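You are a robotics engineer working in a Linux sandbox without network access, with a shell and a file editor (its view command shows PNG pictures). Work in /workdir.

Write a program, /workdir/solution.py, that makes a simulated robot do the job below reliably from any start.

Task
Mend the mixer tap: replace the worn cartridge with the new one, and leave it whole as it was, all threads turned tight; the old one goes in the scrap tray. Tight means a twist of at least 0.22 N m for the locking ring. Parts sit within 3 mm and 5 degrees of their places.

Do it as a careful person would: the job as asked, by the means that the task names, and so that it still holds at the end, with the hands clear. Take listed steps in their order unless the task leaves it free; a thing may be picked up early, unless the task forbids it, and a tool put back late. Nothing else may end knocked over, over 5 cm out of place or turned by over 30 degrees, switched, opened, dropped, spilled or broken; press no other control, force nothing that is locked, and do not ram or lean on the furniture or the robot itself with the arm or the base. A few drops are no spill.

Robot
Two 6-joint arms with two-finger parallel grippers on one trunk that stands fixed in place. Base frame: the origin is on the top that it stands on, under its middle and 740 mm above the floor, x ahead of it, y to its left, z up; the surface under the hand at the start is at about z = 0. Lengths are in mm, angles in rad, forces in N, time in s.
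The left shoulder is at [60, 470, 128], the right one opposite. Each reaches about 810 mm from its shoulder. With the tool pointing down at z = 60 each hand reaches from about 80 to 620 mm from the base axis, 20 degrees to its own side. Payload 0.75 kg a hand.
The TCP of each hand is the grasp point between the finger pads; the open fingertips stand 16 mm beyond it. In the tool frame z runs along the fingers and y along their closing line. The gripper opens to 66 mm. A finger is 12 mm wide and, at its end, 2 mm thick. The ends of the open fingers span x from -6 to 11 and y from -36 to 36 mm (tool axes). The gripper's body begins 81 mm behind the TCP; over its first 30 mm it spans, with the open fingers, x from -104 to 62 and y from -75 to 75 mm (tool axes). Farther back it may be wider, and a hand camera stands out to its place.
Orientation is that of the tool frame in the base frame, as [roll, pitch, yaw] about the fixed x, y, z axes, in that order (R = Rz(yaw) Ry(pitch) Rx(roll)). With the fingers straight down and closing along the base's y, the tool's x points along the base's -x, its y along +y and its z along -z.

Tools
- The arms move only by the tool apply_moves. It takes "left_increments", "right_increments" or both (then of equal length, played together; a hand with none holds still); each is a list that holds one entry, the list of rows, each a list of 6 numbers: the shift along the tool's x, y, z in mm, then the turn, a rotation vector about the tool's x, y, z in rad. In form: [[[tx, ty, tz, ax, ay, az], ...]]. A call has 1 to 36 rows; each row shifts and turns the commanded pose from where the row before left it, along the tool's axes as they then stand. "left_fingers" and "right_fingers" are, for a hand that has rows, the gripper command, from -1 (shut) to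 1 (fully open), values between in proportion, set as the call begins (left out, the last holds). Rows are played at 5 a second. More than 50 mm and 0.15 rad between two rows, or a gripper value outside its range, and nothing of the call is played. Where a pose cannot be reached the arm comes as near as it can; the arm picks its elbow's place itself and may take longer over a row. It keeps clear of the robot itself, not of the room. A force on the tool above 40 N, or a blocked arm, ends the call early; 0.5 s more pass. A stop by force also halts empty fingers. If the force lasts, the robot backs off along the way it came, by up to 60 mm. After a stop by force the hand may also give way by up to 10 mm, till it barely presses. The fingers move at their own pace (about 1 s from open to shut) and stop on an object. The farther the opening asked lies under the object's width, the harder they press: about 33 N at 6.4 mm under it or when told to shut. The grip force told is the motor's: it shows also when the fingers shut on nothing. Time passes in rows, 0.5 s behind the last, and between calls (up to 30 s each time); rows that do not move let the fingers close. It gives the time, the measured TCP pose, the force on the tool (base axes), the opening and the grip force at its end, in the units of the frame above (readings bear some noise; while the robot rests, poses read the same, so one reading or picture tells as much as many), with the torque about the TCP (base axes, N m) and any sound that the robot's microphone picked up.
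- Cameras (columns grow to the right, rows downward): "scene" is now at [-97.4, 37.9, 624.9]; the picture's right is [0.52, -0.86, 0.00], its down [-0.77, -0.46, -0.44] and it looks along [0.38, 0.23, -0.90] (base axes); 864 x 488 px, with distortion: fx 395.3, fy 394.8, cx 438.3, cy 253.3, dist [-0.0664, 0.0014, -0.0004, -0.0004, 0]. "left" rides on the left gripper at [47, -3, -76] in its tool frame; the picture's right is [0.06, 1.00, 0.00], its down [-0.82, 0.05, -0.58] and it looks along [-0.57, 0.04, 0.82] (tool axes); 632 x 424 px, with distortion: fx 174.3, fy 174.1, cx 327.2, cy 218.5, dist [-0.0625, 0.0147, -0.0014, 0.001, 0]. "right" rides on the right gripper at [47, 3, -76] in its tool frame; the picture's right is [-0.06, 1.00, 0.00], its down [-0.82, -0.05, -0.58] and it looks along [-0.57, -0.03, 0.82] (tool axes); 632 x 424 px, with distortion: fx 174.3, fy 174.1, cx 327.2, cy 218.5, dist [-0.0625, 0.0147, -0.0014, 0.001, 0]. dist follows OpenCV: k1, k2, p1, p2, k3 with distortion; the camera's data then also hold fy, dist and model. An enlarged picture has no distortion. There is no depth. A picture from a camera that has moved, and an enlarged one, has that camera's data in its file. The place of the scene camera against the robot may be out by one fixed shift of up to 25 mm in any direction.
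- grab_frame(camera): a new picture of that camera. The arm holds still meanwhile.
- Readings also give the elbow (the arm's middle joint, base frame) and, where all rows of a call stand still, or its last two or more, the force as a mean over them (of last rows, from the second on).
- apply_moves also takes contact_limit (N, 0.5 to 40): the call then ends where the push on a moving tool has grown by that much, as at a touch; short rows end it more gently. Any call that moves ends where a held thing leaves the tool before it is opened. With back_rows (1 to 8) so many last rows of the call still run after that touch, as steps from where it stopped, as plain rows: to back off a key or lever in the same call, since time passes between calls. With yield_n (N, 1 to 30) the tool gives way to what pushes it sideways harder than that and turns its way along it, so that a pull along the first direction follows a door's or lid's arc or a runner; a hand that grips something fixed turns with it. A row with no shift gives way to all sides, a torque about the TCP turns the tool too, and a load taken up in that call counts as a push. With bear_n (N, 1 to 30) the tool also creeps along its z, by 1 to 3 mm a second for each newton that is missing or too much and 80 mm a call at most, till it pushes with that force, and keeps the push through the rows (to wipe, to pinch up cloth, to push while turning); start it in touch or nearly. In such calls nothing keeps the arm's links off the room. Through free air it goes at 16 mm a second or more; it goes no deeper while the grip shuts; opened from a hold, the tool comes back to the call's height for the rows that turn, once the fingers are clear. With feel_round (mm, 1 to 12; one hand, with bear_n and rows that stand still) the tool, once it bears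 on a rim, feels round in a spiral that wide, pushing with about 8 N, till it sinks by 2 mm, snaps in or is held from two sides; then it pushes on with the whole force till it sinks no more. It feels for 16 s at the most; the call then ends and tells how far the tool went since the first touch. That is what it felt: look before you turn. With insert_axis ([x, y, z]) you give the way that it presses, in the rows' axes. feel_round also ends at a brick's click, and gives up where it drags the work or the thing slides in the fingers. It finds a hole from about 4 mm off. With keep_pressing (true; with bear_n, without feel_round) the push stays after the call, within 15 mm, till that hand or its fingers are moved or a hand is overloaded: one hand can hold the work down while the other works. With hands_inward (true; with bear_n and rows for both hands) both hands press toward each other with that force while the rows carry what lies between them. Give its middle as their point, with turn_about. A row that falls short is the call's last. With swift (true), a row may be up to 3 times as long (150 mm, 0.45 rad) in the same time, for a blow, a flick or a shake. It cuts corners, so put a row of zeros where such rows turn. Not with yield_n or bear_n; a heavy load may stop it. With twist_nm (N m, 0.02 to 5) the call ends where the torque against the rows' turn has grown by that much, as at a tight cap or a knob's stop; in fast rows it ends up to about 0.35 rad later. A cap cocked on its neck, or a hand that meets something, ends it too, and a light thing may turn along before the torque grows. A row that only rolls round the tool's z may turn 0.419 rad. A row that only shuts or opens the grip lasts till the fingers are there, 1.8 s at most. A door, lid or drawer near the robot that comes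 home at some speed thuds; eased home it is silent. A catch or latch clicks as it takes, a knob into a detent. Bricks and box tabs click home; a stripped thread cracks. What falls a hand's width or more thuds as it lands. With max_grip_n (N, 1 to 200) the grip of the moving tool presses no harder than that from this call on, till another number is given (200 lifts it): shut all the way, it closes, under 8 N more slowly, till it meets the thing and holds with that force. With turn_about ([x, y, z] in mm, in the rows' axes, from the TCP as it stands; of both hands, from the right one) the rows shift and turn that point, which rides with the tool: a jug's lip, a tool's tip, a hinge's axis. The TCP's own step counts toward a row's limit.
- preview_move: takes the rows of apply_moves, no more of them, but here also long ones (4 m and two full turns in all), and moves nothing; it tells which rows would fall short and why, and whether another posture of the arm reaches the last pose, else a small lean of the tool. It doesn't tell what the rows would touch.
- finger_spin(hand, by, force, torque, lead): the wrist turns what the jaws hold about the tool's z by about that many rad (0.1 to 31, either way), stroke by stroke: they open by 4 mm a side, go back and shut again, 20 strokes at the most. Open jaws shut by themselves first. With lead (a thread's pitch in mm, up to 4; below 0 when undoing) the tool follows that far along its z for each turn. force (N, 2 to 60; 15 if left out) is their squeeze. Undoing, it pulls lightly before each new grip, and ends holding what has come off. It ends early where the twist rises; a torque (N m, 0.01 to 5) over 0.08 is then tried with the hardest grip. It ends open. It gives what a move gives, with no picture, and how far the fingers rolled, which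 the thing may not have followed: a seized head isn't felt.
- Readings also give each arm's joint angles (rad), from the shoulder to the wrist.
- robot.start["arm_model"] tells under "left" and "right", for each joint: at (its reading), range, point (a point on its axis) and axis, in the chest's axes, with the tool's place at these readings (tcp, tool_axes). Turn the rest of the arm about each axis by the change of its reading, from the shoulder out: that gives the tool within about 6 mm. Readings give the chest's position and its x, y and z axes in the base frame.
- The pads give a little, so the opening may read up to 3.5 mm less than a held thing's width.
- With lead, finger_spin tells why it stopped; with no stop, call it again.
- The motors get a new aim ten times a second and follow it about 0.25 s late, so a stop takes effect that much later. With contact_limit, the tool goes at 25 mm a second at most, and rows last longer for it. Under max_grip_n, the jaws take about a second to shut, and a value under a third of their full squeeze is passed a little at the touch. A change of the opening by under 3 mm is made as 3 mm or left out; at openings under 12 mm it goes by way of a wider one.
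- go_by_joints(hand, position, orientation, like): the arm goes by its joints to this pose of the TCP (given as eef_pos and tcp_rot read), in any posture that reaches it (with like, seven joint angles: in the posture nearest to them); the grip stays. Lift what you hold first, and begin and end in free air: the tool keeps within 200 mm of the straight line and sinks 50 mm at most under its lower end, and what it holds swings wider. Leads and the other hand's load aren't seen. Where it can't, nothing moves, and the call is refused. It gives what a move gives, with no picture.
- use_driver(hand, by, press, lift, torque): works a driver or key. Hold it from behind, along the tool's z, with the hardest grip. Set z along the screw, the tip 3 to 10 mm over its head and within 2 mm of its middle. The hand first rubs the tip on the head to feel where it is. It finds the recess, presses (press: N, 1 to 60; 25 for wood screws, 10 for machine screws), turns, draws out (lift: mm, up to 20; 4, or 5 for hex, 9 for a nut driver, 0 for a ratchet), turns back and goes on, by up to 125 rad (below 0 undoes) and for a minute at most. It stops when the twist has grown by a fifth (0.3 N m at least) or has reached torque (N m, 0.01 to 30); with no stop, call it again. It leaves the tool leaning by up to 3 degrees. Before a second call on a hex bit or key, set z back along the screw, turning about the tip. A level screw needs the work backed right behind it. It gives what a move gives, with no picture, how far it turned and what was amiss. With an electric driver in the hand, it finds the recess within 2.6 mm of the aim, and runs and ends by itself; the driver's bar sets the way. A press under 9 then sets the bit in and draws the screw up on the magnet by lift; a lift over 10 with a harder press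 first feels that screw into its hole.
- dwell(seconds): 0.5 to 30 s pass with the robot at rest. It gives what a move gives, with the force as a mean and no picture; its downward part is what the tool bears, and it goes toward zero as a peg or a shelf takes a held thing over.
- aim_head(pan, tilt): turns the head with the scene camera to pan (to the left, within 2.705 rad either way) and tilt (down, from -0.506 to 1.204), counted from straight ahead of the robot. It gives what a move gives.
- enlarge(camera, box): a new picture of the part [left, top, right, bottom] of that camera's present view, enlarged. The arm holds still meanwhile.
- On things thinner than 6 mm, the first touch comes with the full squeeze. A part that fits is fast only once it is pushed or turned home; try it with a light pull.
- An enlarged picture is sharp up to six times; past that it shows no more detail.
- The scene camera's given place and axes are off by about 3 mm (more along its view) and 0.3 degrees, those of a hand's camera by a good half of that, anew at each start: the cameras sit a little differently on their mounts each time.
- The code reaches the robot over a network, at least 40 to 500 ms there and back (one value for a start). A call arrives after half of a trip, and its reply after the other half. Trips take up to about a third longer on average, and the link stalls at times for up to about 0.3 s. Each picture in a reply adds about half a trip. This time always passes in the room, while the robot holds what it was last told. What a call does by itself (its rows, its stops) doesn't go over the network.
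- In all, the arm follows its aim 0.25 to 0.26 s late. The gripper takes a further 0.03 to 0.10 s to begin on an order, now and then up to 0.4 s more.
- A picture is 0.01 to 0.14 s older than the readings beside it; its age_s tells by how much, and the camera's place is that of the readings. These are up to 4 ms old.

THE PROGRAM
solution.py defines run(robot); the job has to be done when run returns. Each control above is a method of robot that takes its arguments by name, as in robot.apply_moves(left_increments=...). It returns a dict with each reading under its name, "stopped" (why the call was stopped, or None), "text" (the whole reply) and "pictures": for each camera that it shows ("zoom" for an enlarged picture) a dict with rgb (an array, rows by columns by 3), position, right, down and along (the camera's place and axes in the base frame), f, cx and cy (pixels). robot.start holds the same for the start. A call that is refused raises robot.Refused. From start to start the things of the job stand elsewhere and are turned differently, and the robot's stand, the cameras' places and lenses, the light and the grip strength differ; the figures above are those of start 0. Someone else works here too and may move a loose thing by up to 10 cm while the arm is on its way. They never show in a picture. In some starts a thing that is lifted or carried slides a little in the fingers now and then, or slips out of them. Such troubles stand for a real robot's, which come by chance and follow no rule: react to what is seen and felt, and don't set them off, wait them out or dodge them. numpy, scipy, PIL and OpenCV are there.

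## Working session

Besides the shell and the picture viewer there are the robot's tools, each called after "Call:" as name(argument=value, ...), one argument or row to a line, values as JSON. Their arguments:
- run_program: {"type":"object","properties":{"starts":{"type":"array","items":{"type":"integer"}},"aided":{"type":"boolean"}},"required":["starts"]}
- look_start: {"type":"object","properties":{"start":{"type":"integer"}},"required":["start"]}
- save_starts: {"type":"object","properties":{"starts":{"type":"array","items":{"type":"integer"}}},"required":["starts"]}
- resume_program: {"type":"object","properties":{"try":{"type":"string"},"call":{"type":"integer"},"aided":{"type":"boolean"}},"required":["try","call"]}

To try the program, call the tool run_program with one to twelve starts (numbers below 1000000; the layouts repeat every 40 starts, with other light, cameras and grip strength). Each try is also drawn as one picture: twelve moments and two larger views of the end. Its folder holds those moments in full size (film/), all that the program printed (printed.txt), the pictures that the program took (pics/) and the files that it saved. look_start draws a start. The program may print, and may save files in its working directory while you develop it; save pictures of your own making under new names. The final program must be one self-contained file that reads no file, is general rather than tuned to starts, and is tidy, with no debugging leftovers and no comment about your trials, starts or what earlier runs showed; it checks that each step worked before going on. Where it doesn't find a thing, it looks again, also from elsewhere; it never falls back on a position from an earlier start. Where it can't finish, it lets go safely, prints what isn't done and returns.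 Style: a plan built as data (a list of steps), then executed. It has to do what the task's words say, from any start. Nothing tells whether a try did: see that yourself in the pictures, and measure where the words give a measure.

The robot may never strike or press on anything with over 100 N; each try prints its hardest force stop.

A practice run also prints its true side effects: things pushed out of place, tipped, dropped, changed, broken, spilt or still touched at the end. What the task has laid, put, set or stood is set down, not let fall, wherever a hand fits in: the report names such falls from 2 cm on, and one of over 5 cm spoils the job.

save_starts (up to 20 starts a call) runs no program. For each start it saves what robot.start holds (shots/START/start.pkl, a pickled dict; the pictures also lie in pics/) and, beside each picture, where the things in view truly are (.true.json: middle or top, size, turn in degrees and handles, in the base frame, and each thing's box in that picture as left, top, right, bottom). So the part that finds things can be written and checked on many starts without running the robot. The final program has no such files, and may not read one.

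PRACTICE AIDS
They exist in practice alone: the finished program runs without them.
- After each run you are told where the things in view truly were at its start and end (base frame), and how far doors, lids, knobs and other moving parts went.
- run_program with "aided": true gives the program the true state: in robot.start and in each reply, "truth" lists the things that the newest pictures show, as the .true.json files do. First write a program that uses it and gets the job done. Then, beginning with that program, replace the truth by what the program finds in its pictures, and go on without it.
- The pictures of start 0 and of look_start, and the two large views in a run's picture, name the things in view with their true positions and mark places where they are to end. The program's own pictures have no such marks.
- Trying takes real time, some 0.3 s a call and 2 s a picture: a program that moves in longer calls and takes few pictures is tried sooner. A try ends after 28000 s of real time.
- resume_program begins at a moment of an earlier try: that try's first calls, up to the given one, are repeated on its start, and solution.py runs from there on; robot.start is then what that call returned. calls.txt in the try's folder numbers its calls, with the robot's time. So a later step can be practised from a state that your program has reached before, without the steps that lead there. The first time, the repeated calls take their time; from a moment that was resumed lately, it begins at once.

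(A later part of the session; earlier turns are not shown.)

```bash
cd /workdir && cat src/57_parts.py src/58_match.py src/59_fallen.py
```

```text
# ---------------------------------------------------------------- the parts

STEEPEST = 0.72                     # the slant of the tool when it puts a part down


class Part:
    """A part of the tap: where it sits, how it looks and how it is held.

    seat is the height of its foot on the tap and clear the lift that frees it from there.
    grip is the height at which it is held, and width what the fingers then read.
    drums are its solid pieces, rims and corners its round and straight edges, flanks the drums whose sides stand out
    against the ground, and faces circles on it with the colour they have.
    Once it has fallen over, it shows its sides and under_rims too, and its cores have their colours from wherever
    they are seen. It is then held at one of its waists, clear of its spurs.
    """

    tilt_cost = 150                 # room, in mm per rad, that has to be gained by a slanting grip
    grip_yaws = np.radians(np.arange(0, 360, 15))
    corners, flanks, spurs = NO_EDGES, [], np.zeros((0, 4))
    attitudes = turns(range(0, 360, 10), [0], range(0, 181, 15))

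    def __init__(self, name):
        self.name = name
        self.hull = np.vstack([self.bounds(np.eye(4), 0.4), self.spurs[:, :3]])
        self.balls = balls([0, 0, self.radius / 2], [0, 0, max(self.height - self.radius, self.radius / 2)], self.radius + 2)

    def grip_at(self, pose, yaw, tilt=0.0):
        """The tool's pose for holding the part where it stands; yaw is counted from the part's own."""
        return pose @ pointing_down([0, 0, self.grip], yaw) @ frame([0, 0, 0], rotation([0, tilt, 0]))

    def contour(self, eye):
        """The edges that the part may show to an eye on any side of it."""
        return joined(self.rims, self.under_rims, flank_lines(eye, self.sides))

    def lowest(self, poses):
        return (poses[..., 2, :3] @ self.hull.T).min(-1) + poses[..., 2, 3]

    def alike(self, attitudes, attitude):
        """Whether the part looks about the same in each of some attitudes as in another one."""
        return length((attitudes - attitude) @ [0, 0, 1]) < 0.6

    def landing(self, held):
        """The attitude in which the part, held like this, is put down: on its foot, leaning if need be, or else on its side."""
        fingers = held[2, :3]
        slant = np.arccos(np.clip(-fingers[2], -1, 1))
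        lean = np.pi / 2 if slant > STEEPEST + 0.36 else max(slant - STEEPEST, 0)
        pose = frame([0, 0, 0], rotation(unit(np.cross(fingers, [0, 0, -1])) * lean))
        return raised(pose, -self.lowest(pose)) if lean else pose

    def tinted(self, view, pose):
        """Whether what stands at this pose has the part's tint, where a part of the same shape has another."""
        return True

    def blindness(self, yaw):
        """From 0 to 1, how badly the hand camera sees which way the part is turned in such a grip."""
        return 0.0

    def above(self, grip, gap):
        """The tool drawn back from a grip till the fingertips are that far over the part."""
        return backed(grip, self.height - self.grip + FINGERTIP + gap)

    def bounds(self, pose, margin):
        """Points round the part, for enlarging a picture."""
        return placed(pose, np.vstack([around([0, 0, z], radius + margin) for radius, *ends in self.drums for z in ends]))


class Lever(Part):
    seat, height, radius, clear = 155, 45, 22.5, 34
    grip, width, opening, grip_yaws = 23, 43.2, 64, [np.pi, 0]
    drums = [(20.3, 0, 34.9)]
    rims = circles((20.6, 35))
    corners = lines(0.65, *([[x, side * y, 36.1] for x, y in [(-3.05, 0.3), (3.05, 0.3), (3.05, 5), (-3.05, 5), (-3.05, 0.3)]]
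                          for side in (1, -1)))
    faces = {"grey": [(10, 35), (17, 35)]}
    middle, waists, sides = [25, 0, 25], [8, 12, 17], [(22.2, 0, 16), (21.3, 16, 33)]
    under_rims = circles((22.5, 0), (12.5, -0.2))
    arm = np.array([[22, 0, 29], [98, 0, 42.5]])
    cores = {"grey": np.vstack([circles((9, 10), (9, 25))[0][::4], np.linspace(*arm, 16)])}
    spurs = np.vstack([balls(*(arm + [0, 5, 0]), 3), balls(*(arm - [0, 5, 0]), 3)])
    attitudes = turns(range(0, 360, 6), [-35, 3, 40], range(0, 360, 45))

    def __init__(self, name):
        super().__init__(name)
        self.balls = np.vstack([self.balls, balls([20, 0, 32], [92, 0, 40], 11)])

    def alike(self, attitudes, attitude):
        return super().alike(attitudes, attitude) & (length((attitudes - attitude) @ [1, 0, 0]) < 0.25)

    def contour(self, eye):
        aside = np.sign(np.cross(self.arm[1] - self.arm[0], eye - self.arm[0])) * [0, 7.5, 2.5]
        tip = self.arm[1] + [aside, -aside]
        return joined(super().contour(eye), lines(1.6, self.arm + aside, self.arm - aside), lines(0.6, tip))


class Ring(Part):
    seat, height, radius, clear = 129, 25, 26.6, 60
    grip, width, opening = 21.5, 52, 66
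    drums = [(26.3, 0, 22.6)]
    rims = circles((26.6, 0), (26.6, 22.7), (24.1, 25.2), (12.5, 25.2))
    faces = {"brass": [(18, 25.2), (25.4, 24), (26.6, 12)]}
    middle, waists, sides = [0, 0, 12.5], [7, 12, 17], [(26.6, 0, 22.7)]
    under_rims = circles((22.3, -0.2))
    cores = {"brass": circles((23, 12))[0][::4]}


class Cartridge(Part):
    seat, height, radius, clear = 112, 68, 20.5, 44
    grip, width, opening, tilt_cost = 60, 20.5, 40, 25
    drums = [(17.2, 0, 36.9), (10.7, 37, 48.9), (4.7, 49, 66.4)]
    flanks = [(17.5, 14, 36), (4.9, 51, 66)]
    middle, waists, sides = [0, 0, 30], [22], [(17.5, 1, 37), (11.05, 38, 49), (4.9, 50, 66)]
    under_rims = circles((17, 0))
    attitudes = turns(range(0, 360, 10), [0], range(0, 121, 15))
    corners = lines(0.6, *([[x, side * y, 28] for x, y in [(-3.5, 17.4), (-3.5, 20.75), (3.5, 20.75), (3.5, 17.4)]]
                         for side in (1, -1)))

    def __init__(self, name, colour, band):
        super().__init__(name)
        self.rims = circles((17.5, band), (17.5, 37), (16.5, 38), (11.05, 38), (11.05, 49), (10, 50),
                               (4.9, 50), (4.9, 66.5), (3.5, 68))
        self.faces = {colour: [(14, 38)], "brass": [(3.5, 54), (3.5, 61), (3.5, 67)]}
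        self.cores = {colour: circles((9, 25))[0][::4], "brass": np.linspace([0, 0, 56], [0, 0, 66], 6)}

    def tinted(self, view, pose):
        shoulder = circles((14, 38))[0]
        shoulder = shoulder[~hidden(shoulder, (inverse(pose) @ view.pose)[:3, 3], self.drums)]
        tint = np.nanmedian(view.read(view.colours.redness + view.colours.yellowness, placed(pose, shoulder)))
        return tint < -0.55 if "blue" in self.faces else tint > -0.45

    def blindness(self, yaw):
        return np.cos(yaw) ** 2


MARK = np.array([[0, 0, HUB_TOP - Lever.seat]])
LEVER, RING = Lever("lever"), Ring("locking ring")
WORN, NEW = Cartridge("worn cartridge", "not_blue", 1), Cartridge("new cartridge", "blue", 12.5)


# ---------------------------------------------------------------- finding parts in pictures

GOOD_FIT = 0.58                     # the share of a part's outline that has to show in a picture


def nudged(pose, values):
    """A pose shifted and turned along its own axes."""
    return pose @ frame(values[:3], rotation(values[3:]))


def moved(pose, shifts, turns, pivot):
    """Copies of a pose, each turned about a point and shifted."""
    poses = np.tile(pose, (len(shifts), 1, 1))
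    turns = Rotation.from_rotvec(turns).as_matrix()
    poses[:, :3, :3] = turns @ pose[:3, :3]
    poses[:, :3, 3] = pivot + turns @ (pose[:3, 3] - pivot) + shifts
    return poses


def batches(poses):
    return np.array_split(poses, len(poses) // 1000 + 1)


class Match:
    """Lays the outline of a part over a picture."""

    def __init__(self, view, part):
        self.view, self.part = view, part
        self.mark = None            # the pixels of the lever's hot and cold mark
        self.slopes = {}
        log = np.log(view.rgb.astype(np.float32) + 12)
        self.channels = [log[..., 1], 1.5 * (log[..., 0] - log[..., 1]), 1.5 * (log[..., 1] - log[..., 2])]

    def grain(self, pose):
        """The size of a pixel at the part."""
        return length(placed(pose, [0, 0, self.part.height / 2]) - self.view.pose[:3, 3]) / self.view.focal[0]

    def _facing(self, pose, edges):
        """Those of the points, with their directions, that the part itself does not hide."""
        clear = ~hidden(edges[0], (inverse(pose) @ self.view.pose)[:3, 3], self.part.drums)
        return edges[0][clear], edges[1][clear]

    def _round_edges(self, pose):
        return joined(self.part.rims, flank_lines((inverse(pose) @ self.view.pose)[:3, 3], self.part.flanks))

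    def _visible(self, pose, edges):
        points, tangents = self._facing(pose, edges)
        clear = self.view.read(self.view.covered, placed(pose, points)) == 0
        return points[clear], tangents[clear]

    def _steps(self, blur):
        """The squares and the product of the picture's slopes along its rows and columns."""
        blur = max(1.0, round(2 * blur) / 2)
        if blur not in self.slopes:
            smooth = [cv2.GaussianBlur(channel, (0, 0), blur) for channel in self.channels]
            down, right = np.array([np.gradient(channel) for channel in smooth]).transpose(1, 0, 2, 3) * 2.5 * blur
            steps = self.slopes[blur] = np.dstack([(right * right).sum(0), (right * down).sum(0), (down * down).sum(0)])
            steps[self.view.covered > 0] = steps[[0, -1]] = steps[:, [0, -1]] = 0
        return self.slopes[blur]

    def _worth(self, steps, points, tangents):
        """For each point, from -1 to 1, how well the picture shows an edge that runs its way."""
        pixels = self.view.pixels(points)
        x, y = np.moveaxis(unit(self.view.pixels(points + 0.1 * tangents) - pixels), -1, 0)
        column, row = np.moveaxis(np.clip(pixels.round().astype(int), 0, self.view.size - 1), -1, 0)
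        xx, xy, yy = np.moveaxis(steps[row, column], -1, 0)
        across, along = np.sqrt(np.abs([xx * y * y - 2 * xy * x * y + yy * x * x, xx * x * x + 2 * xy * x * y + yy * y * y]))
        return (across - along) / (across + along + 0.15)

    def roundness(self, pose, poses, step):
        """How well the round edges fit at each of these poses, which lie near pose and about step apart."""
        points, tangents = (values[::3] for values in self._facing(pose, self._round_edges(pose)))
        steps = self._steps(0.5 * step / self.grain(pose))
        worth = self._worth(steps, each_placed(poses, points), tangents @ poses[:, :3, :3].swapaxes(1, 2))
        return worth.sum(1) / max(len(points), 1)

    def likeness(self, pose, poses):
        """For each of these poses near pose, the share of the part's least fitting face that has its colour."""
        eye, shares = (inverse(pose) @ self.view.pose)[:3, 3], []
        for colour, sizes in self.part.faces.items():
            points = circles(*sizes)[0][::4]
            points = points[~hidden(points, eye, [drum for drum in self.part.drums if drum[1] > sizes[0][1] - 2])]
            pixels = self.view.pixels(each_placed(poses, points))
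            open_to_view = sample(self.view.covered, pixels) == 0
            right = open_to_view & (sample(getattr(self.view.colours, colour), pixels) > 0.5)
            shares.append(right.sum(1) / np.maximum(open_to_view.sum(1), 0.3 * len(points)))
        return np.min(shares, axis=0)

    def fits(self, pose, poses, step):
        """How well the part fits at each of these poses, which lie near pose and about step apart."""
        scores = self.roundness(pose, poses, step) + 0.4 * self.likeness(pose, poses)
        if self.mark is None:
            return scores
        off = length(self.view.pixels(each_placed(poses, MARK))[:, 0] - self.mark.mean(0))
        return scores - 0.2 * off * self.grain(pose) / step

    def best_place(self, pose, axes, reaches):
        """The pose at which the round edges fit best, searched from coarse to fine.

        The reaches are: along the first and the second of the axes, along the line of sight, and round the second axis.
        """
        middle, units = placed(pose, [0, 0, 0.7 * self.part.height]), np.array([1, 1, 2.5, 0.035])
        ways = np.array([axes[:3, 0], axes[:3, 1], unit(middle - self.view.pose[:3, 3])])
        values = lattice(*(span(reach, 2) for reach in reaches / units))
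        for step in (2, 1, 0.5):
            poses = moved(pose, (values * units)[:, :3] @ ways, (values * units)[:, 3:] * ways[1], middle)
            scores = np.concatenate([self.fits(pose, batch, step) for batch in batches(poses)])
            near = lattice(*([-0.5, 0, 0.5] if reach else [0] for reach in reaches)) * step
            values = np.unique((values[np.argsort(-scores)[:50], None] + near).reshape(-1, 4), axis=0)
        return poses[scores.argmax()]

    def improved(self, pose, turn):
        """How well the part fits after a random search round a pose, with about this turn per mm, and its pose then."""
        chance = np.random.default_rng(0)
        for step in np.repeat([2, 1.2, 0.7], 3):
            middle, noise = placed(pose, self.part.middle), chance.normal(0, step, (300, 7)) * chance.random((300, 1))
            poses = moved(pose, noise[:, :3] + 3 * noise[:, 6:] * unit(middle - self.view.pose[:3, 3]), noise[:, 3:6] * turn, middle)
            scores = self.fits(pose, poses, step)
            pose = poses[scores.argmax()]
        return scores.max(), pose

    def best_turn(self, pose, reach, doubt=0.0):
        """The pose turned about its axis so that the straight edges fit best."""
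        if self.mark is not None:
            seen = mark_pose(self.view, self.mark, placed(pose, MARK)[0, 2])
            return pose @ upright([0, 0, 0], yaw_of(seen) - yaw_of(pose))
        steps, best = self._steps(0.25 / self.grain(pose)), (-np.inf, pose)
        for yaw in span(reach, 0.02) if len(self.part.corners[0]) else []:
            turned = pose @ upright([0, 0, 0], yaw)
            points, tangents = self._visible(turned, self.part.corners)
            worth = self._worth(steps, placed(turned, points), tangents @ turned[:3, :3].T).sum() / np.sqrt(len(points) + 10)
            best = max(best, (worth - doubt * abs(yaw), turned), key=lambda option: option[0])
        return best[1]

    def refine(self, pose, spread):
        """The pose that fits best, about spread away along the part's axes, and the share of the outline that it explains."""
        def misses(values):
            return edges.misses(inverse(nudged(pose, values)) @ self.view.pose)

        values = np.zeros(6)
        outline = joined(self._round_edges(pose), self.part.corners)
        for reach in np.maximum(np.array([1.0, 0.6, 0.4]) / self.grain(pose), 2).round():
            points, tangents = self._visible(nudged(pose, values), outline)
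            if len(points) < 50:
                return pose, 0.0
            edges = Edges(self.view, inverse(nudged(pose, values)) @ self.view.pose, points, tangents, self.channels, reach, 0.06)
            values = robust_fit(misses, values, np.array(spread, float), reach / 3)
        return nudged(pose, values), np.sum(np.abs(misses(values)) < max(1.0, 0.25 / self.grain(pose))) / len(points)

    def candidates(self, near, reach, count):
        """The places within reach of a pose that look most like the part standing there."""
        step = max(2.5, 2 * self.grain(near))
        shifts = lattice(span(reach, step), span(reach, step), [0])
        poses = moved(near, shifts, 0 * shifts, 0)
        scores = np.concatenate([self.likeness(near, batch) + 1.5 * self.roundness(near, batch, step) for batch in batches(poses)])
        for _ in range(count):
            best = poses[scores.argmax()]
            scores[length(poses[:, :3, 3] - best[:3, 3]) < 25] = -np.inf
            yield best

    def standing(self, pose, reach, rise, lean=0.01):
        """The part's pose if it stands upright within reach of this one and within rise of its height; else None."""
        if self.part is LEVER:
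            top = placed(pose, MARK)[0]
            self.mark = find_mark(self.view, top, reach + rise + 15)
            if self.mark is None:
                return None
            pose, reach = frame(mark_pose(self.view, self.mark, top[2])[:3, 3] - top) @ pose, 1
        pose = self.best_place(pose, np.eye(4), [reach, reach, 1.2 * rise, 0])
        if lean > 0.03:
            pose = self.improved(pose, lean)[1]
        pose, share = self.refine(self.best_turn(pose, np.pi / 2), [3, 3, 3, lean, lean, 0.1])
        return pose if share > GOOD_FIT and pose[2, 2] > 0.98 and self.part.tinted(self.view, pose) else None

    def in_fingers(self, tool, held):
        """The part's pose if the fingers hold it about like this; it may have slid and swung between them."""
        pose = tool @ held
        if self.part is LEVER:
            self.mark = find_mark(self.view, placed(pose, MARK)[0], 25)
        poses = [pose, self.best_place(pose, tool, [14, 2, 15, 0.36])]
        turn = 0.3 * (self.part.blindness(yaw_of(held)) < 0.7)
        fits = [self.refine(self.best_turn(pose, turn, 5), [3, 3, 3, 0.03, 0.03, 0.05]) for pose in poses]
        pose, share = max(fits, key=lambda fit: fit[1])
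        return pose if share > GOOD_FIT else None


FALLEN_FIT = 0.33
MIDDLE = 18.0                       # about how high the middle of a fallen part lies


class FallenMatch(Match):
    """Lays the outline of a part that may lie any way up over a picture. It lies on a floor, give or take some slack."""

    def __init__(self, view, part, floor, slack):
        super().__init__(view, part)
        self.floor, self.slack = floor, slack

    def _contour(self, pose):
        return (values[::3] for values in self._facing(pose, self.part.contour((inverse(pose) @ self.view.pose)[:3, 3])))

    def colouring(self, poses):
        """For each pose, the share of the least fitting of the part's cores that has its colour."""
        cells = {colour: np.clip(self.view.pixels(each_placed(poses, points)).astype(int), 0, self.view.size - 1)
                 for colour, points in self.part.cores.items()}
        return np.min([getattr(self.view.colours, colour)[at[..., 1], at[..., 0]].mean(1) for colour, at in cells.items()], axis=0)

    def fits(self, pose, poses, step):
        points, tangents = self._contour(pose)
        steps = self._steps(0.5 * step / self.grain(pose))
        worth = self._worth(steps, each_placed(poses, points), tangents @ poses[:, :3, :3].swapaxes(1, 2))
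        astray = np.maximum(np.abs(self.part.lowest(poses) - self.floor) - self.slack, 0)
        return worth.mean(1) + 0.2 * self.colouring(poses) - 0.05 * astray

    def guesses(self, place, reach):
        """For each attitude, the pose with the part's middle within reach of a place that fits best, and a score for it."""
        view, grain = self.view, self.grain(frame(place))
        xx, xy, yy = np.moveaxis(self._steps(1.2 / grain), -1, 0)
        margin = int(reach / grain) + 1
        edges = np.pad(np.complex64((yy - xx - 2j * xy) / (xx + yy + 0.01)), margin)    # with twice their direction as phase
        shifts, stride = (lattice(span(reach, 2), span(reach, 2)) / grain).astype(int), [1, edges.shape[1]]
        for axes in self.part.attitudes:
            pose = frame(place - axes @ self.part.middle, axes)
            pose = raised(pose, self.floor - self.part.lowest(pose))
            middle, (points, tangents) = placed(pose, self.part.middle), self._contour(pose)
            pixels = view.pixels(placed(pose, points))
            along = np.complex64(unit(view.pixels(placed(pose, points + 0.1 * tangents)) - pixels) @ [1, -1j])
            cells = (np.clip(pixels.round().astype(int), 0, view.size - 1) + margin) @ stride
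            worth = (edges.take(cells + (shifts @ stride)[:, None]) @ along ** 2).real
            pose = frame(view.on_level(view.pixels(middle) + shifts[worth.argmax()], middle[2])[0] - middle) @ pose
            yield pose, worth.max() / len(points) + 0.3 * self.colouring(pose[None])[0]


class Sighting:
    """What pictures from several sides show of a part that lies any way up near a place."""

    def __init__(self, part, place, slack):
        self.part, self.place, self.floor, self.slack = part, place, place[2] - MIDDLE, slack
        self.matches, self.guesses = [], []
        self.score = self.pose = None

    def add(self, hand, reach):
        """Take a picture, in which the part's middle lies within reach of the place."""
        view = hand.look(around(self.place, reach + 30 + self.part.middle[0]))
        self.matches.append(FallenMatch(view, self.part, self.floor, self.slack))
        self.guesses.append(list(zip(*self.matches[-1].guesses(self.place, reach))))

    def _fit(self, number):
        """How well all the pictures agree on one of the guessed attitudes, and the pose; its place is that in the last picture."""
        worths, poses = zip(*(match.improved(poses[number], 0.04) for match, (poses, _) in zip(self.matches, self.guesses)))
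        middles = each_placed(np.array(poses), np.array([self.part.middle]))[:, 0]
        axes = Rotation.from_matrix(np.array(poses)[:, :3, :3]).mean().as_matrix()
        scatter, height = length(middles - middles.mean(0)).max(), middles[-1, 2] - self.place[2]
        doubt = 0.02 * max(scatter - 4, 0) + 0.003 * height + 0.005 * self.slack
        return np.mean(worths) - doubt, frame(middles[-1] - axes @ self.part.middle, axes)

    def settle(self):
        """Find the pose that fits all the pictures best. False if none fits well."""
        scores, fits = np.sum([scores for _, scores in self.guesses], axis=0), []
        while len(fits) < 5 and scores.max() > -np.inf:
            fits.append(self._fit(scores.argmax()))
            scores[self.part.alike(self.part.attitudes, self.part.attitudes[scores.argmax()])] = -np.inf
        self.score, self.pose = max(fits, key=lambda fit: fit[0])
        return self.score > FALLEN_FIT
```

```bash
cd /workdir && cat src/40_view.py src/55_calib.py; cat dev_tail.py dev_fall.py dev_drop.py lg.py fl.sh
```

```text
# ---------------------------------------------------------------- pictures

def stated_pose(picture):
    left, _, right = np.linalg.svd(np.column_stack([picture[axis] for axis in ("right", "down", "along")]))
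    return frame(picture["position"], left @ right)


class View:
    """A picture with its lens and the pose of its camera."""

    def __init__(self, picture, pose):
        self.rgb, self.pose, self.angles = picture["rgb"], pose, None
        self.focal = np.array([picture["f"], picture.get("fy", picture["f"])])
        self.centre = np.array([picture["cx"], picture["cy"]])
        self.distortion = np.array(picture.get("dist", np.zeros(5)), float)
        self.size = np.array(self.rgb.shape[1::-1])
        self.covered = np.zeros(self.rgb.shape[:2], np.uint8)       # by the fingers
        self.colours = None

    def pixels(self, points, camera=None):
        """Where points appear; those behind or far beside the camera land outside the picture."""
        local = placed(inverse(self.pose if camera is None else camera), points)
        depth = np.maximum(local[..., 2], 1e-3)
        x, y = local[..., 0] / depth, local[..., 1] / depth
        k1, k2, p1, p2, _ = self.distortion
        square = np.minimum(x * x + y * y, 6)
        gain = 1 + k1 * square + k2 * square * square
        bent = np.stack([x * gain + 2 * p1 * x * y + p2 * (square + 2 * x * x),
                         y * gain + p1 * (square + 2 * y * y) + 2 * p2 * x * y], -1)
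        return np.clip(self.centre + self.focal * bent, -1e4, 1e4)

    def on_level(self, pixels, height):
        """The points of a level plane that these pixels show."""
        flat = ((np.reshape(pixels, (-1, 1, 2)) - self.centre) / self.focal).astype(float)
        flat = cv2.undistortPoints(flat, np.eye(3), self.distortion)[:, 0]
        rays = np.column_stack([flat, np.ones(len(flat))]) @ self.pose[:3, :3].T
        return self.pose[:3, 3] + rays * ((height - self.pose[2, 3]) / np.minimum(rays[:, 2:], -1e-3))

    def box_round(self, points):
        pixels = np.clip(self.pixels(points), 0, self.size)
        low, high = pixels.min(0), pixels.max(0)
        half = self.size / 2 * np.clip(((high - low + 8) / self.size).max(), 1 / 6, 1)
        middle = np.clip((low + high) / 2, half, self.size - half)
        return [int(round(edge)) for edge in np.r_[middle - half, middle + half]]

    def read(self, image, points):
        """The values of an image at the places where points appear; NaN outside it."""
        return sample(image, self.pixels(points))

    def cover(self, balls):
        """Count what lies behind these balls as covered."""
        radii = self.focal[0] * balls[:, 3] / np.maximum(placed(inverse(self.pose), balls[:, :3])[:, 2], 10)
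        for pixel, radius in zip(self.pixels(balls[:, :3]).astype(int), radii):
            cv2.circle(self.covered, pixel.tolist(), int(radius) + 4, 1, -1)

    def table_colour(self):
        """The log colour of the table top, which serves as the white balance."""
        log = log_colour(self.rgb)
        red, yellow = log[..., 0] - log[..., 1], log[..., 1] - log[..., 2]
        likely = (log[..., 1] > 4.1) & (yellow > 0.16) & (yellow < 0.6) & (self.rgb.max(2) < 250)
        votes, reds, yellows = np.histogram2d(red[likely], yellow[likely], [60, 44], [[0, 0.6], [0.16, 0.6]],
                                              weights=(np.exp(log[..., 1]) * yellow)[likely] ** 2)
        row, column = np.unravel_index(gaussian_filter(votes, 2).argmax(), votes.shape)
        alike = likely & (np.hypot(red - reds[row], yellow - yellows[column]) < 0.06)
        if alike.sum() < 500:
            raise Trouble("the table top is not in sight")
        return np.median(log[alike], axis=0)


def log_colour(rgb):
    return np.log(cv2.GaussianBlur(rgb.astype(np.float32), (0, 0), 0.8) + 4)


class Colours:
    """How much redder, yellower and lighter than the table top each pixel is, and what it may show."""

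    def __init__(self, rgb, wood):
        log = log_colour(rgb) - wood
        self.warmth = rgb.astype(np.float32) / np.exp(wood) @ [1, 0, -0.72]
        self.redness, self.yellowness, self.light = log[..., 0] - log[..., 1], log[..., 1] - log[..., 2], log[..., 1]
        self.tones = [self.light, 2 * self.redness, 2 * self.yellowness]
        self.dark = self.light < -1.1
        self.blue = (self.redness + self.yellowness < -0.85) & (self.light > -1.8)
        self.not_blue = ~self.blue
        self.red = (self.redness > 0.35) & (self.yellowness < 0.1) & (log[..., 0] > -1.2)
        self.brass = (self.yellowness > 0.28) & (self.redness < 0.4) & (self.light > -2.4)
        self.grey = (self.yellowness < -0.13) & ~self.blue & ~self.red
        self.wood = ~(self.dark | self.blue | self.red | self.brass | self.grey)


def sample(image, pixels):
    return map_coordinates(image.astype(np.float32, copy=False), [pixels[..., 1], pixels[..., 0]], order=1, cval=np.nan)


class Plan:
    """A grid over a level plane, for maps seen from above."""

    def __init__(self, middle, reach, cell, height):
        axis = np.arange(-reach, reach + cell / 2, cell)
        x, y = np.meshgrid(axis + middle[0], axis + middle[1])
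        self.points, self.cell = np.dstack([x, y, np.full(x.shape, float(height))]), cell

    def map(self, view, image):
        return np.nan_to_num(view.read(image, self.points)).astype(np.float32)

    def rectangle(self, half, yaw, reach):
        """A stencil of a rectangle turned by yaw, in a square of the given reach."""
        axis = np.arange(-(reach // self.cell), reach // self.cell + 1) * self.cell
        x, y = np.meshgrid(axis, axis)
        along, across = x * np.cos(yaw) + y * np.sin(yaw), y * np.cos(yaw) - x * np.sin(yaw)
        return ((np.abs(along) < half[0]) & (np.abs(across) < half[1])).astype(np.float32)

    def best_rectangle(self, inside, outside, half, band, yaws):
        """The pose and score of the rectangle with the most of one map in it and of the other round it."""
        best, reach = (None, -np.inf), length(np.add(half, band))
        for yaw in yaws:
            core = self.rectangle(half, yaw, reach)
            rim = self.rectangle(np.add(half, band), yaw, reach) - core
            score = sum(cv2.filter2D(image, -1, stencil / stencil.sum(), borderType=cv2.BORDER_CONSTANT)
                        for image, stencil in ((inside, core), (outside, rim)))
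            if score.max() > best[1]:
                best = upright(self.points[np.unravel_index(score.argmax(), score.shape)], yaw), score.max()
        return best


class Edges:
    """Points on the edges of a model, each with the edge's direction, matched to a picture."""

    def __init__(self, view, camera, points, tangents, channels, reach, least, signed=False):
        """camera is the camera's pose in the model's frame. Looks for the strongest step within reach pixels.

        With signed, only a rise of the one channel toward the right of the edge's direction counts.
        """
        centres = view.pixels(points, camera)
        along = unit(view.pixels(points + 0.1 * tangents, camera) - centres)
        normals = np.column_stack([-along[:, 1], along[:, 0]])
        offsets = np.arange(-reach - 4, reach + 4.01, 0.5)
        lines = centres[:, None] + offsets[:, None] * normals[:, None]
        profiles = np.array([sum(sample(channel, lines + side * along[:, None]) for side in (-2.5, -0.8, 0.8, 2.5)) / 4
                             for channel in channels])
        slopes = gaussian_filter1d(np.nan_to_num(profiles), 2.4, axis=2, order=1) * 6
        strength = (slopes[0] if signed else np.sqrt((slopes ** 2).sum(0)))[:, 7:-7]
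        offsets, rows = offsets[7:-7], np.arange(len(points))
        peaks = (strength[:, 1:-1] >= strength[:, :-2]) & (strength[:, 1:-1] >= strength[:, 2:])
        worth = peaks * np.minimum(strength[:, 1:-1], 4 * least + 0.1 * strength[:, 1:-1])
        best = 1 + (worth * (1 - 0.6 * np.abs(offsets[1:-1]) / reach)).argmax(1)
        before, peak, after = (strength[rows, best + side] for side in (-1, 0, 1))
        fine = 0.25 * (before - after) / np.minimum(before - 2 * peak + after, -1e-6)
        self.inside = np.isfinite(profiles).all((0, 2))
        self.found = self.inside & (peak > least) & peaks[rows, best - 1]
        self.view, self.points, self.normals = view, points[self.found], normals[self.found]
        self.targets = (centres + (offsets[best] + fine)[:, None] * normals)[self.found]

    def misses(self, camera):
        """How far, in pixels, each matched point lies from its edge."""
        return ((self.view.pixels(self.points, camera) - self.targets) * self.normals).sum(1)


class Spot:
    """A point of a model matched to a pixel. It counts as much as many points on edges."""

    def __init__(self, view, point, pixel):
        self.view, self.point, self.pixel = view, point, pixel

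    def misses(self, camera):
        return np.tile((self.view.pixels(self.point, camera) - self.pixel) / 3, 120)


def robust_fit(misses, values, spread, scale, rounds=5):
    """The values, about spread away from zero, that make the misses least. Misses beyond scale count little."""
    for _ in range(rounds):
        now = misses(values)
        slopes = np.array([misses(values + step) - now for step in np.diag(spread * 1e-4)]) / 1e-4
        weighted = slopes * 0.2 / (scale ** 2 + now ** 2)
        values = values - spread * np.linalg.solve(weighted @ slopes.T + np.eye(len(values)), weighted @ now + values / spread)
    return values


def polyline(corners, spacing):
    """Points along a chain of straight edges, clear of the corners, and their directions."""
    points, tangents = [], []
    for start, end in zip(np.array(corners[:-1], float), np.array(corners[1:], float)):
        count = max(2, int(length(end - start) / spacing))
        points.append(start + (end - start) * ((np.arange(count) + 1) / (count + 1))[:, None])
        tangents.append(np.tile(unit(end - start), (count, 1)))
    return np.vstack(points), np.vstack(tangents)


# ---------------------------------------------------------------- the tap and the arm's errors

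def find_block(view):
    """The pose in a picture of the table that looks most like the tap's stone block, and a score for it."""
    colours = view.colours
    size = max(1.0, view.focal[0] / 130)
    rough = cv2.GaussianBlur(np.abs(colours.light - cv2.GaussianBlur(colours.light, (0, 0), 1.5 * size)), (0, 0), 1.5 * size)
    mean = cv2.GaussianBlur(colours.light, (0, 0), 2 * size)
    stone = colours.grey * np.clip(rough / 0.15, 0, 1) * np.clip((0.1 - mean) / 0.3, 0, 1) * (mean > -1.5)
    plan = Plan([250, 0], 560, 5, BLOCK_TOP)
    pose, score = plan.best_rectangle(plan.map(view, stone), 0.7 * plan.map(view, colours.wood), BLOCK, 25,
                                      np.radians(np.arange(0, 180, 10)))
    return at_height(pose, 0), score


def blobs(mask, least=4):
    """The connected parts of a mask, as arrays of pixels, largest first."""
    count, labels, stats, _ = cv2.connectedComponentsWithStats(mask.astype(np.uint8))
    order = [k for k in 1 + np.argsort(-stats[1:, 4]) if stats[k, 4] >= least][:40]
    return [np.argwhere(labels == k)[:, ::-1].astype(float) for k in order]


def find_mark(view, near, reach):
    """The pixels of the red and of the blue square on the lever's hub near a point, or None."""
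    colours, spots = view.colours, []
    for mask in (colours.red, colours.redness + colours.yellowness < -0.7):
        spots.append([])
        for blob in blobs(mask):
            ground = view.on_level(blob, near[2])
            size = ground.std(0)
            if length(ground.mean(0) - near) < reach and 0.8 < size[:2].min() and size.max() < 3.5:
                spots[-1].append((blob.mean(0), ground.mean(0)))
    pairs = [(abs(length(hot[1] - cold[1]) - MARK_PITCH), hot[0], cold[0]) for hot in spots[0] for cold in spots[1]]
    best = min(pairs, key=lambda pair: pair[0], default=None)
    return np.array(best[1:]) if best is not None and best[0] < 2.5 else None


def mark_pose(view, mark, height):
    """The pose of the mark, with x along the lever."""
    hot, cold = view.on_level(mark, height)
    return upright((hot + cold) / 2, np.arctan2(*(cold - hot)[1::-1]) - np.pi / 2)


class Calibration:
    """Finds the arm's zero errors, its camera's true mount and the tap's pose in one fit.

    The landmarks are the fingertips, the edges of the block and the hot and cold mark on the lever.
    """

    SPREAD = np.array([0.004, 0.004, 0.05, 0.05, 0.07] + [2.0] * 3 + [0.003] * 3 + [100.0, 100.0, 1.0, 3.0])

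    def __init__(self, hand):
        self.hand, self.values, self.origin = hand, np.zeros(15), np.eye(4)
        self.fingers, self.sights = [], []

    def _chain(self, values):
        return self.hand.chain.corrected(np.r_[0, values[:5]], values[14])

    def _mount(self, values):
        return frame(values[5:8]) @ self.hand.stated_mount @ frame([0, 0, 0], rotation(values[8:11]))

    def _tap(self, values):
        return self.origin @ upright([*values[11:13], 0], values[13])

    def _camera(self, view, values):
        """The camera's pose in the tap's frame."""
        return inverse(self._tap(values)) @ self._chain(values).forward(view.angles) @ self._mount(values)

    @property
    def tap(self):
        return self._tap(self.values)

    def _fit(self, scale):
        def misses(values):
            parts = [edges.misses(self._mount(values)) for edges in self.fingers]
            for sight in self.sights:
                camera = self._camera(sight["view"], values)
                parts += [edges.misses(camera) for edges in sight["edges"]]
            return np.concatenate(parts)
        self.values = robust_fit(misses, self.values, self.SPREAD, scale)
        self.hand.true, self.hand.mount, self.hand.measured = self._chain(self.values), self._mount(self.values), True

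    def add_fingers(self, view):
        """True if the fingertips were seen clearly."""
        light = np.log(view.rgb.mean(2, dtype=np.float32) + 20)
        points, tangents = finger_edges(self.hand.width)
        for reach in (11, 5, 2, 1):
            self.fingers = [Edges(view, self._mount(self.values), points, tangents, [light],
                                  reach * view.focal[0] / 174, 0.15, signed=True)]
            self._fit(reach / 2 + 0.3)
        return np.sum(np.abs(self.fingers[0].misses(self.hand.mount)) < 1.2) > 0.6 * len(points)

    def _match(self, sight, reach):
        view = sight["view"]
        camera = self._camera(view, self.values)
        corners = np.column_stack([BLOCK * [[1, 1], [-1, 1], [-1, -1], [1, -1], [1, 1]], np.full(5, BLOCK_TOP)])
        points, tangents = polyline(corners, 4.0)
        clear = (sample(view.covered, view.pixels(points, camera)) == 0) & ~hidden(points, camera[:3, 3], [(27, BLOCK_TOP, HUB_TOP)])
        sight["edges"] = [Edges(view, camera, points[clear], tangents[clear], [view.colours.warmth], reach, 0.06, signed=True),
                          sight["mark"]]

    def add_tap(self, view):
        """Add a picture from above the whole tap. False if it does not show the tap."""
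        mark = find_mark(view, placed(self.tap, [0, 0, HUB_TOP]), 55 if not self.sights else 15)
        if mark is None:
            return False
        if not self.sights:
            lever = mark_pose(view, mark, HUB_TOP)
            plan = Plan(lever[:3, 3], 160, 2, BLOCK_TOP)
            seen = plan.map(view, 1.0 - view.covered)
            stone, table = (seen * (plan.map(view, image) - 0.5) for image in (view.colours.grey, view.colours.wood))
            pose, score = plan.best_rectangle(stone, table, BLOCK, 16, yaw_of(lever) + np.radians(np.arange(-14, 15, 2)))
            if score < 0.4:
                return False
            self.origin = at_height(pose, 0)
        sight = {"view": view, "mark": Spot(view, [0, 0, HUB_TOP], mark.mean(0))}
        self.sights.append(sight)
        sight["edges"] = [sight["mark"]]
        if len(self.sights) > 1:
            self._fit(4)
        for reach in (30, 12, 6, 3):
            for each in self.sights if reach < 10 else [sight]:
                self._match(each, reach)
            self._fit(reach / 4)
        return True

    def agreeing(self):
        """In how many pictures both the block's edges and the mark lie where the fit puts them."""
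        cameras = [self._camera(sight["view"], self.values) for sight in self.sights]
        return sum(np.sum(np.abs(sight["edges"][0].misses(camera)) < 1.5) > 35 and np.abs(sight["mark"].misses(camera)).max() < 1
                   for sight, camera in zip(self.sights, cameras))




# ================= development harness (not part of the final program)
import pickle as _pickle, sys as _sys, time as _time, traceback as _tb
np.set_printoptions(precision=2, suppress=True, linewidth=200)
_log = open('log.txt', 'w'); _G = {'n': 0, 'truth': {}, 'clock': 0, 'views': [], 'job': None, 'matches': []}
def log(*a): print(*a, file=_log, flush=True)
def _who(skip=2):
    names = []; f = _sys._getframe(skip)
    while f and f.f_code.co_name not in ('run', '_run', '<module>', 'attempt'):
        names.append(f.f_code.co_name); f = f.f_back
    return '/'.join(n for n in names[::-1] if not n.startswith('_') and not n.startswith('<'))
class _Rec:
    def __init__(s, robot):
        s._r = robot; s.start = robot.start; s.Refused = robot.Refused; s.f = open('rec.pkl', 'wb'); s.keep('start', {}, robot.start, '')
    def keep(s, name, kw, r, who):
        d = {k: v for k, v in r.items() if k != 'pictures'}
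        d['pictures'] = {c: {k: v for k, v in p.items() if k != 'rgb'} for c, p in r.get('pictures', {}).items()}
        _pickle.dump((name, kw, d, who), s.f); s.f.flush(); _G['clock'] = r.get('clock', _G['clock']); _G['reply'] = r
        if r.get('truth') and name not in ('apply_moves',):
            tr = r['truth']; lists = [tr] if isinstance(tr, list) else [v['things'] if isinstance(v, dict) else v for v in tr.values()]
            for L in lists:
                for t in L:
                    if isinstance(t, dict) and 'centre' in t: _G['truth'][t['name']] = t
    def __getattr__(s, name):
        def call(**kw):
            r = getattr(s._r, name)(**kw); _G['n'] += 1; s.keep(name, kw, r, _who())
            if name == 'preview_move' and 'every row is in reach' not in r['text']: log('   preview:', r['text'][:300])
            return r
        return call
_play0 = Hand._play
def _play(self, rows, **options):
    ok = _play0(self, rows, **options); t = self.tool; job = _G['job']; p = t[:3, 3]
    if job.tap is not None and length(p[:2] - job.tap[:2, 3]) < 40: p = placed(inverse(job.tap), p)
    log('%4d %6.1f %s %-44s p%7.1f%7.1f%7.1f tilt%4.1f q6%5.2f F%5.1f%5.1f%6.1f tw%5.2f w%5.1f %s %s' % (_G['n'], _G['clock'], self.side[0], _who()[-44:], *p, np.degrees(np.arccos(min(1, -t[2, 2]))), self.angles[5], *self.force, self.twist, self.width, self.stopped or '', self.heard[:90]))
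    return ok
Hand._play = _play
_look0 = Eye.look
def _look(self, points=None):
    view = _look0(self, points); job = _G['job']; hand = self if isinstance(self, Hand) else None; view.n = _G['n']
    _G['views'].append(dict(n=_G['n'], who=_who(2), pose=view.pose, angles=view.angles, tool=hand and hand.tool, width=hand and hand.width, mount=hand and hand.mount, side=self.side, truth=dict(_G['truth']), tap=job.tap, wood=self.wood, places={p.name: v for p, v in job.places.items()}, held=hand and hand.held))
    _pickle.dump(_G['views'], open('views.pkl', 'wb')); log('%4d        picture %s %s' % (_G['n'], self.side, _who(2)))
    return view
Eye.look = _look
def _wrap(name):
    f0 = getattr(Match, name)
    def _f(self, *a):
        t = _time.process_time(); self.share = 0; pose = f0(self, *a); guess = a[0] if name == 'standing' else a[0] @ a[1]
        _G['matches'].append(dict(n=self.view.n, kind=name, part=self.part.name, args=a, pose=pose, share=self.share, who=_who(2))); _pickle.dump(_G['matches'], open('matches.pkl', 'wb'))
        text = 'none'
        if pose is not None:
            d = inverse(guess) @ pose; text = 'at %s off %s turn %s' % (pose[:3, 3].round(1), d[:3, 3].round(1), np.degrees(rotation_vector(d)).round(1))
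            if _who(2).endswith('on_tap'): d = inverse(_G['job'].seat(self.part)) @ pose; text = 'seat %s turn %s' % (d[:3, 3].round(1), np.degrees(rotation_vector(d)).round(1))
            if name == 'in_fingers': text += ' held %s' % (inverse(a[0]) @ pose)[:3, 3].round(1)
        log('%4d        MATCH %s %s share %.2f %s (%.1f s)' % (self.view.n, _who(2), self.part.name, self.share, text, _time.process_time() - t))
        return pose
    setattr(Match, name, _f)
_wrap('standing'); _wrap('in_fingers')
_init0 = Job.__init__
def _init(self, robot): _G['job'] = self; _init0(self, robot)
Job.__init__ = _init
_ag0 = Calibration.agreeing
def _ag(c):
    a = _ag0(c)
    if len(c.sights) >= 4: log('CAL dq', np.degrees(c.values[:5]), 'mount', c.values[5:8], np.degrees(c.values[8:11]), 'lift %.1f' % c.values[14], 'tap', c.tap[:2, 3], '%.1f' % np.degrees(yaw_of(c.tap)), 'agree', a, len(c.sights))
    return a
Calibration.agreeing = _ag
_ref0 = Match.refine
def _ref(self, *a):
    pose, share = _ref0(self, *a); self.share = max(getattr(self, 'share', 0), share); return pose, share
Match.refine = _ref
_tray0 = Job.see_tray
def _tray(self, views):
    ok = _tray0(self, views); log('TRAY', len(views), ok, None if self.tray is None else (self.tray[:2, 3], round(np.degrees(yaw_of(self.tray))))); return ok
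Job.see_tray = _tray
_ti0 = Trouble.__init__
def _ti(self, *a): _ti0(self, *a); log('%4d        TROUBLE %s: %s' % (_G['n'], _who(2), a[0]))
Trouble.__init__ = _ti
_run0 = run
def run(robot):
    t = _time.time()
    try: _run0(_Rec(robot))
    except Exception: log(_tb.format_exc()); print(_tb.format_exc()[-600:])
    print('calls', _G['n'], 'clock', _G['clock'], 'real %.0f' % (_time.time() - t), 'MB', __import__('resource').getrusage(0).ru_maxrss // 1024)

# ================= development: log the recovery of fallen parts
TRUE_NAMES = {'lever': 'tap lever'}
def true_of(job, part):
    t = _G['truth'].get(TRUE_NAMES.get(part.name, part.name))
    if t is None or 'tap0' not in _G: return np.zeros(3), None
    place = np.array(t['centre'], float); place[:2] += job.tap[:2, 3] - _G['tap0']
    return place, t.get('tilt')
_fn0 = Job.find_new
def _fn(job):
    if 'locking ring' in _G['truth']: _G['tap0'] = np.array(_G['truth']['locking ring']['centre'][:2], float)
    _fn0(job)
PLAN[2] = (PLAN[2][0], _fn)
_lp0 = Job.likely_places
def _lp(self, part):
    places = list(_lp0(self, part)); log('%4d LIKELY %s' % (_G['n'], part.name), *[p.round() for p in places], 'TRUE', *true_of(self, part)); return places
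Job.likely_places = _lp
_add0 = Sighting.add
def _add(self, hand, reach):
    _add0(self, hand, reach); self.rec = getattr(self, 'rec', []) + [(self.matches[-1].view.n, self.place.copy(), reach)]; self.side = hand.side
Sighting.add = _add
_st0 = Sighting.settle
def _st(self):
    t = _time.process_time(); ok = _st0(self); pose, part = self.pose, self.part; true, tilt = true_of(_G['job'], part)
    _G['matches'].append(dict(n=self.rec[-1][0], kind='fallen', rec=self.rec, part=part.name, slack=self.slack, pose=pose, share=self.score, true=true, tilt=tilt, side=self.side, who=_who(2))); _pickle.dump(_G['matches'], open('matches.pkl', 'wb'))
    text = 'at %s tilt %.0f low %.1f err %s' % (pose[:3, 3].round(), np.degrees(np.arccos(np.clip(pose[2, 2], -1, 1))), part.lowest(pose), (placed(pose, [38, 0, 22.5] if part is LEVER else [0, 0, part.height / 2]) - true).round())
    log('%4d SEEN%d %s %s near %s score %.2f %s TRUE %s %s (%.0f s)' % (_G['n'], len(self.rec), self.side, part.name, self.place.round(), self.score, text, true.round(), tilt, _time.process_time() - t))
    return ok
Sighting.settle = _st
_fg0 = Job.fallen_grip
def _fg(self, hand, part, pose, most=np.pi):
    t = _time.process_time(); grip = _fg0(self, hand, part, pose, most)
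    if grip is None: log('%4d NO GRIP %s most %.1f (%.1f s)' % (_G['n'], pose[:3, 3].round(), most, _time.process_time() - t)); return
    tool = inverse(pose) @ grip
    log('%4d GRIP%s slant %.0f side %.0f swing %.0f lean %.0f height %.1f q %s' % (_G['n'], '?' * (most < 3), *np.degrees(np.arccos(np.clip([-grip[2, 2], np.sqrt(1 - grip[2, 1] ** 2), -tool[2, 2], part.landing(inverse(tool))[2, 2]], -1, 1))), hand_height(grip) - part.lowest(pose), hand.true.solve(grip))); return grip
Job.fallen_grip = _fg

# ================= development: drop parts on purpose and let the program recover them
_rng = np.random.default_rng(int(_time.time() * 1000) % 100000)
def drop(job, part):
    hand = job.hand
    if part in job.fallen: return
    job.fetch(hand, part)
    if length((hand.tool - job.tap)[:2, 3]) < 20 and _rng.random() < 0.25:
        place = np.r_[job.tap[:2, 3] + _rng.normal(0, 12, 2), 0]; height = TRAVEL; tilt = 0.1
    else:
        places = list(job.parking(part, [hand])); place = places[_rng.integers(len(places))]; place = place + (job.tap[:3, 3] - place) * _rng.uniform(0, 0.7) * (_rng.random() < 0.6); height = _rng.uniform(120, 220) if length(place - job.tap[:3, 3]) > 230 else TRAVEL + 20; tilt = _rng.uniform(0.2, 0.6) if height < TRAVEL else _rng.uniform(0.05, 0.25)
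    tool = pointing_down([*place[:2], height], hand.yaw_for(place, _rng.uniform(-1.5, 1.5))) @ frame([0, 0, 0], rotation(np.r_[unit(_rng.normal(0, 1, 2)) * tilt, 0]))
    hand.travel(tool, TRAVEL)
    hand.fingers(66); hand.robot.dwell(seconds=1.5); log('DROP', part.name, place, height, tilt)
    job.lose(part, hand.tool); hand.part = None
    hand.travel(pointing_down([*place[:2], TRAVEL + 10], hand.yaw_for(place, 0)), TRAVEL + 10)
def recover(job, part):
    for k in range(2):
        try:
            if not job.is_on_tap(part): job.stand_up(part)
            print('RECOVERED', part.name, true_of(job, part)[1], _G['clock']); return
        except Trouble as t:
            print('recover:', t); attempt(job.hand.robot, job.free_hands)
    print('LOST', part.name, *true_of(job, part))
PLAN[3:] = [step for part in (LEVER, RING, WORN, NEW) for step in (('drop', drop, part), ('recover', recover, part))]
ATTEMPTS = 2
import sys,re
# lg.py run start pattern [from to]
run,s=sys.argv[1:3]; pat=sys.argv[3] if len(sys.argv)>3 else ''; lo,hi=(map(int,sys.argv[4:6]) if len(sys.argv)>5 else (0,99999)); n=0
for l in open(f'runs/{run}_start{s}/log.txt'):
    l=l.rstrip(); m=re.match(r' *(\d+) ',l)
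    if m: n=int(m[1])
    if lo<=n<=hi and re.search(pat,l):
        if m and re.match(r' *\d+ +[\d.]+ [lr] ',l): l='%d %s %s%s'%(n,l[12],'/'.join(l[14:58].split()[0].split('/')[-3:])[-24:],re.sub(' +',' ',l[58:])); l=re.sub(r'stopped in row \d+ \(\w+ hand\): (.{0,40}).*?(heard.*)?$',r'STOP \1 \2',l)
        print(re.sub(' +',' ',l)[:200])
#!/bin/bash
python3 lg.py $1 $2 'DROP|TROUBLE|GRIP|out of reach|STOP|SEEN' $3 $4 | sed 's/recover\/stand_up\///; s/ near / /; s/ score / /; s/ q \[.*//; s/locking //; s/ cartridge//; s/ (. s)//; s/at \[[^]]*\] //; s/ low / /' | cut -c1-140 | awk '!($2=="SEEN3" && match($0,/\] (-[0-9.]+|0\.[01][0-9]) tilt/))' | awk '{k=$2 $3; if (k=="NOGRIP" && p==k) {c++} else {if (c) print "   ..." c " more"; c=0; print}; p=k}'
```

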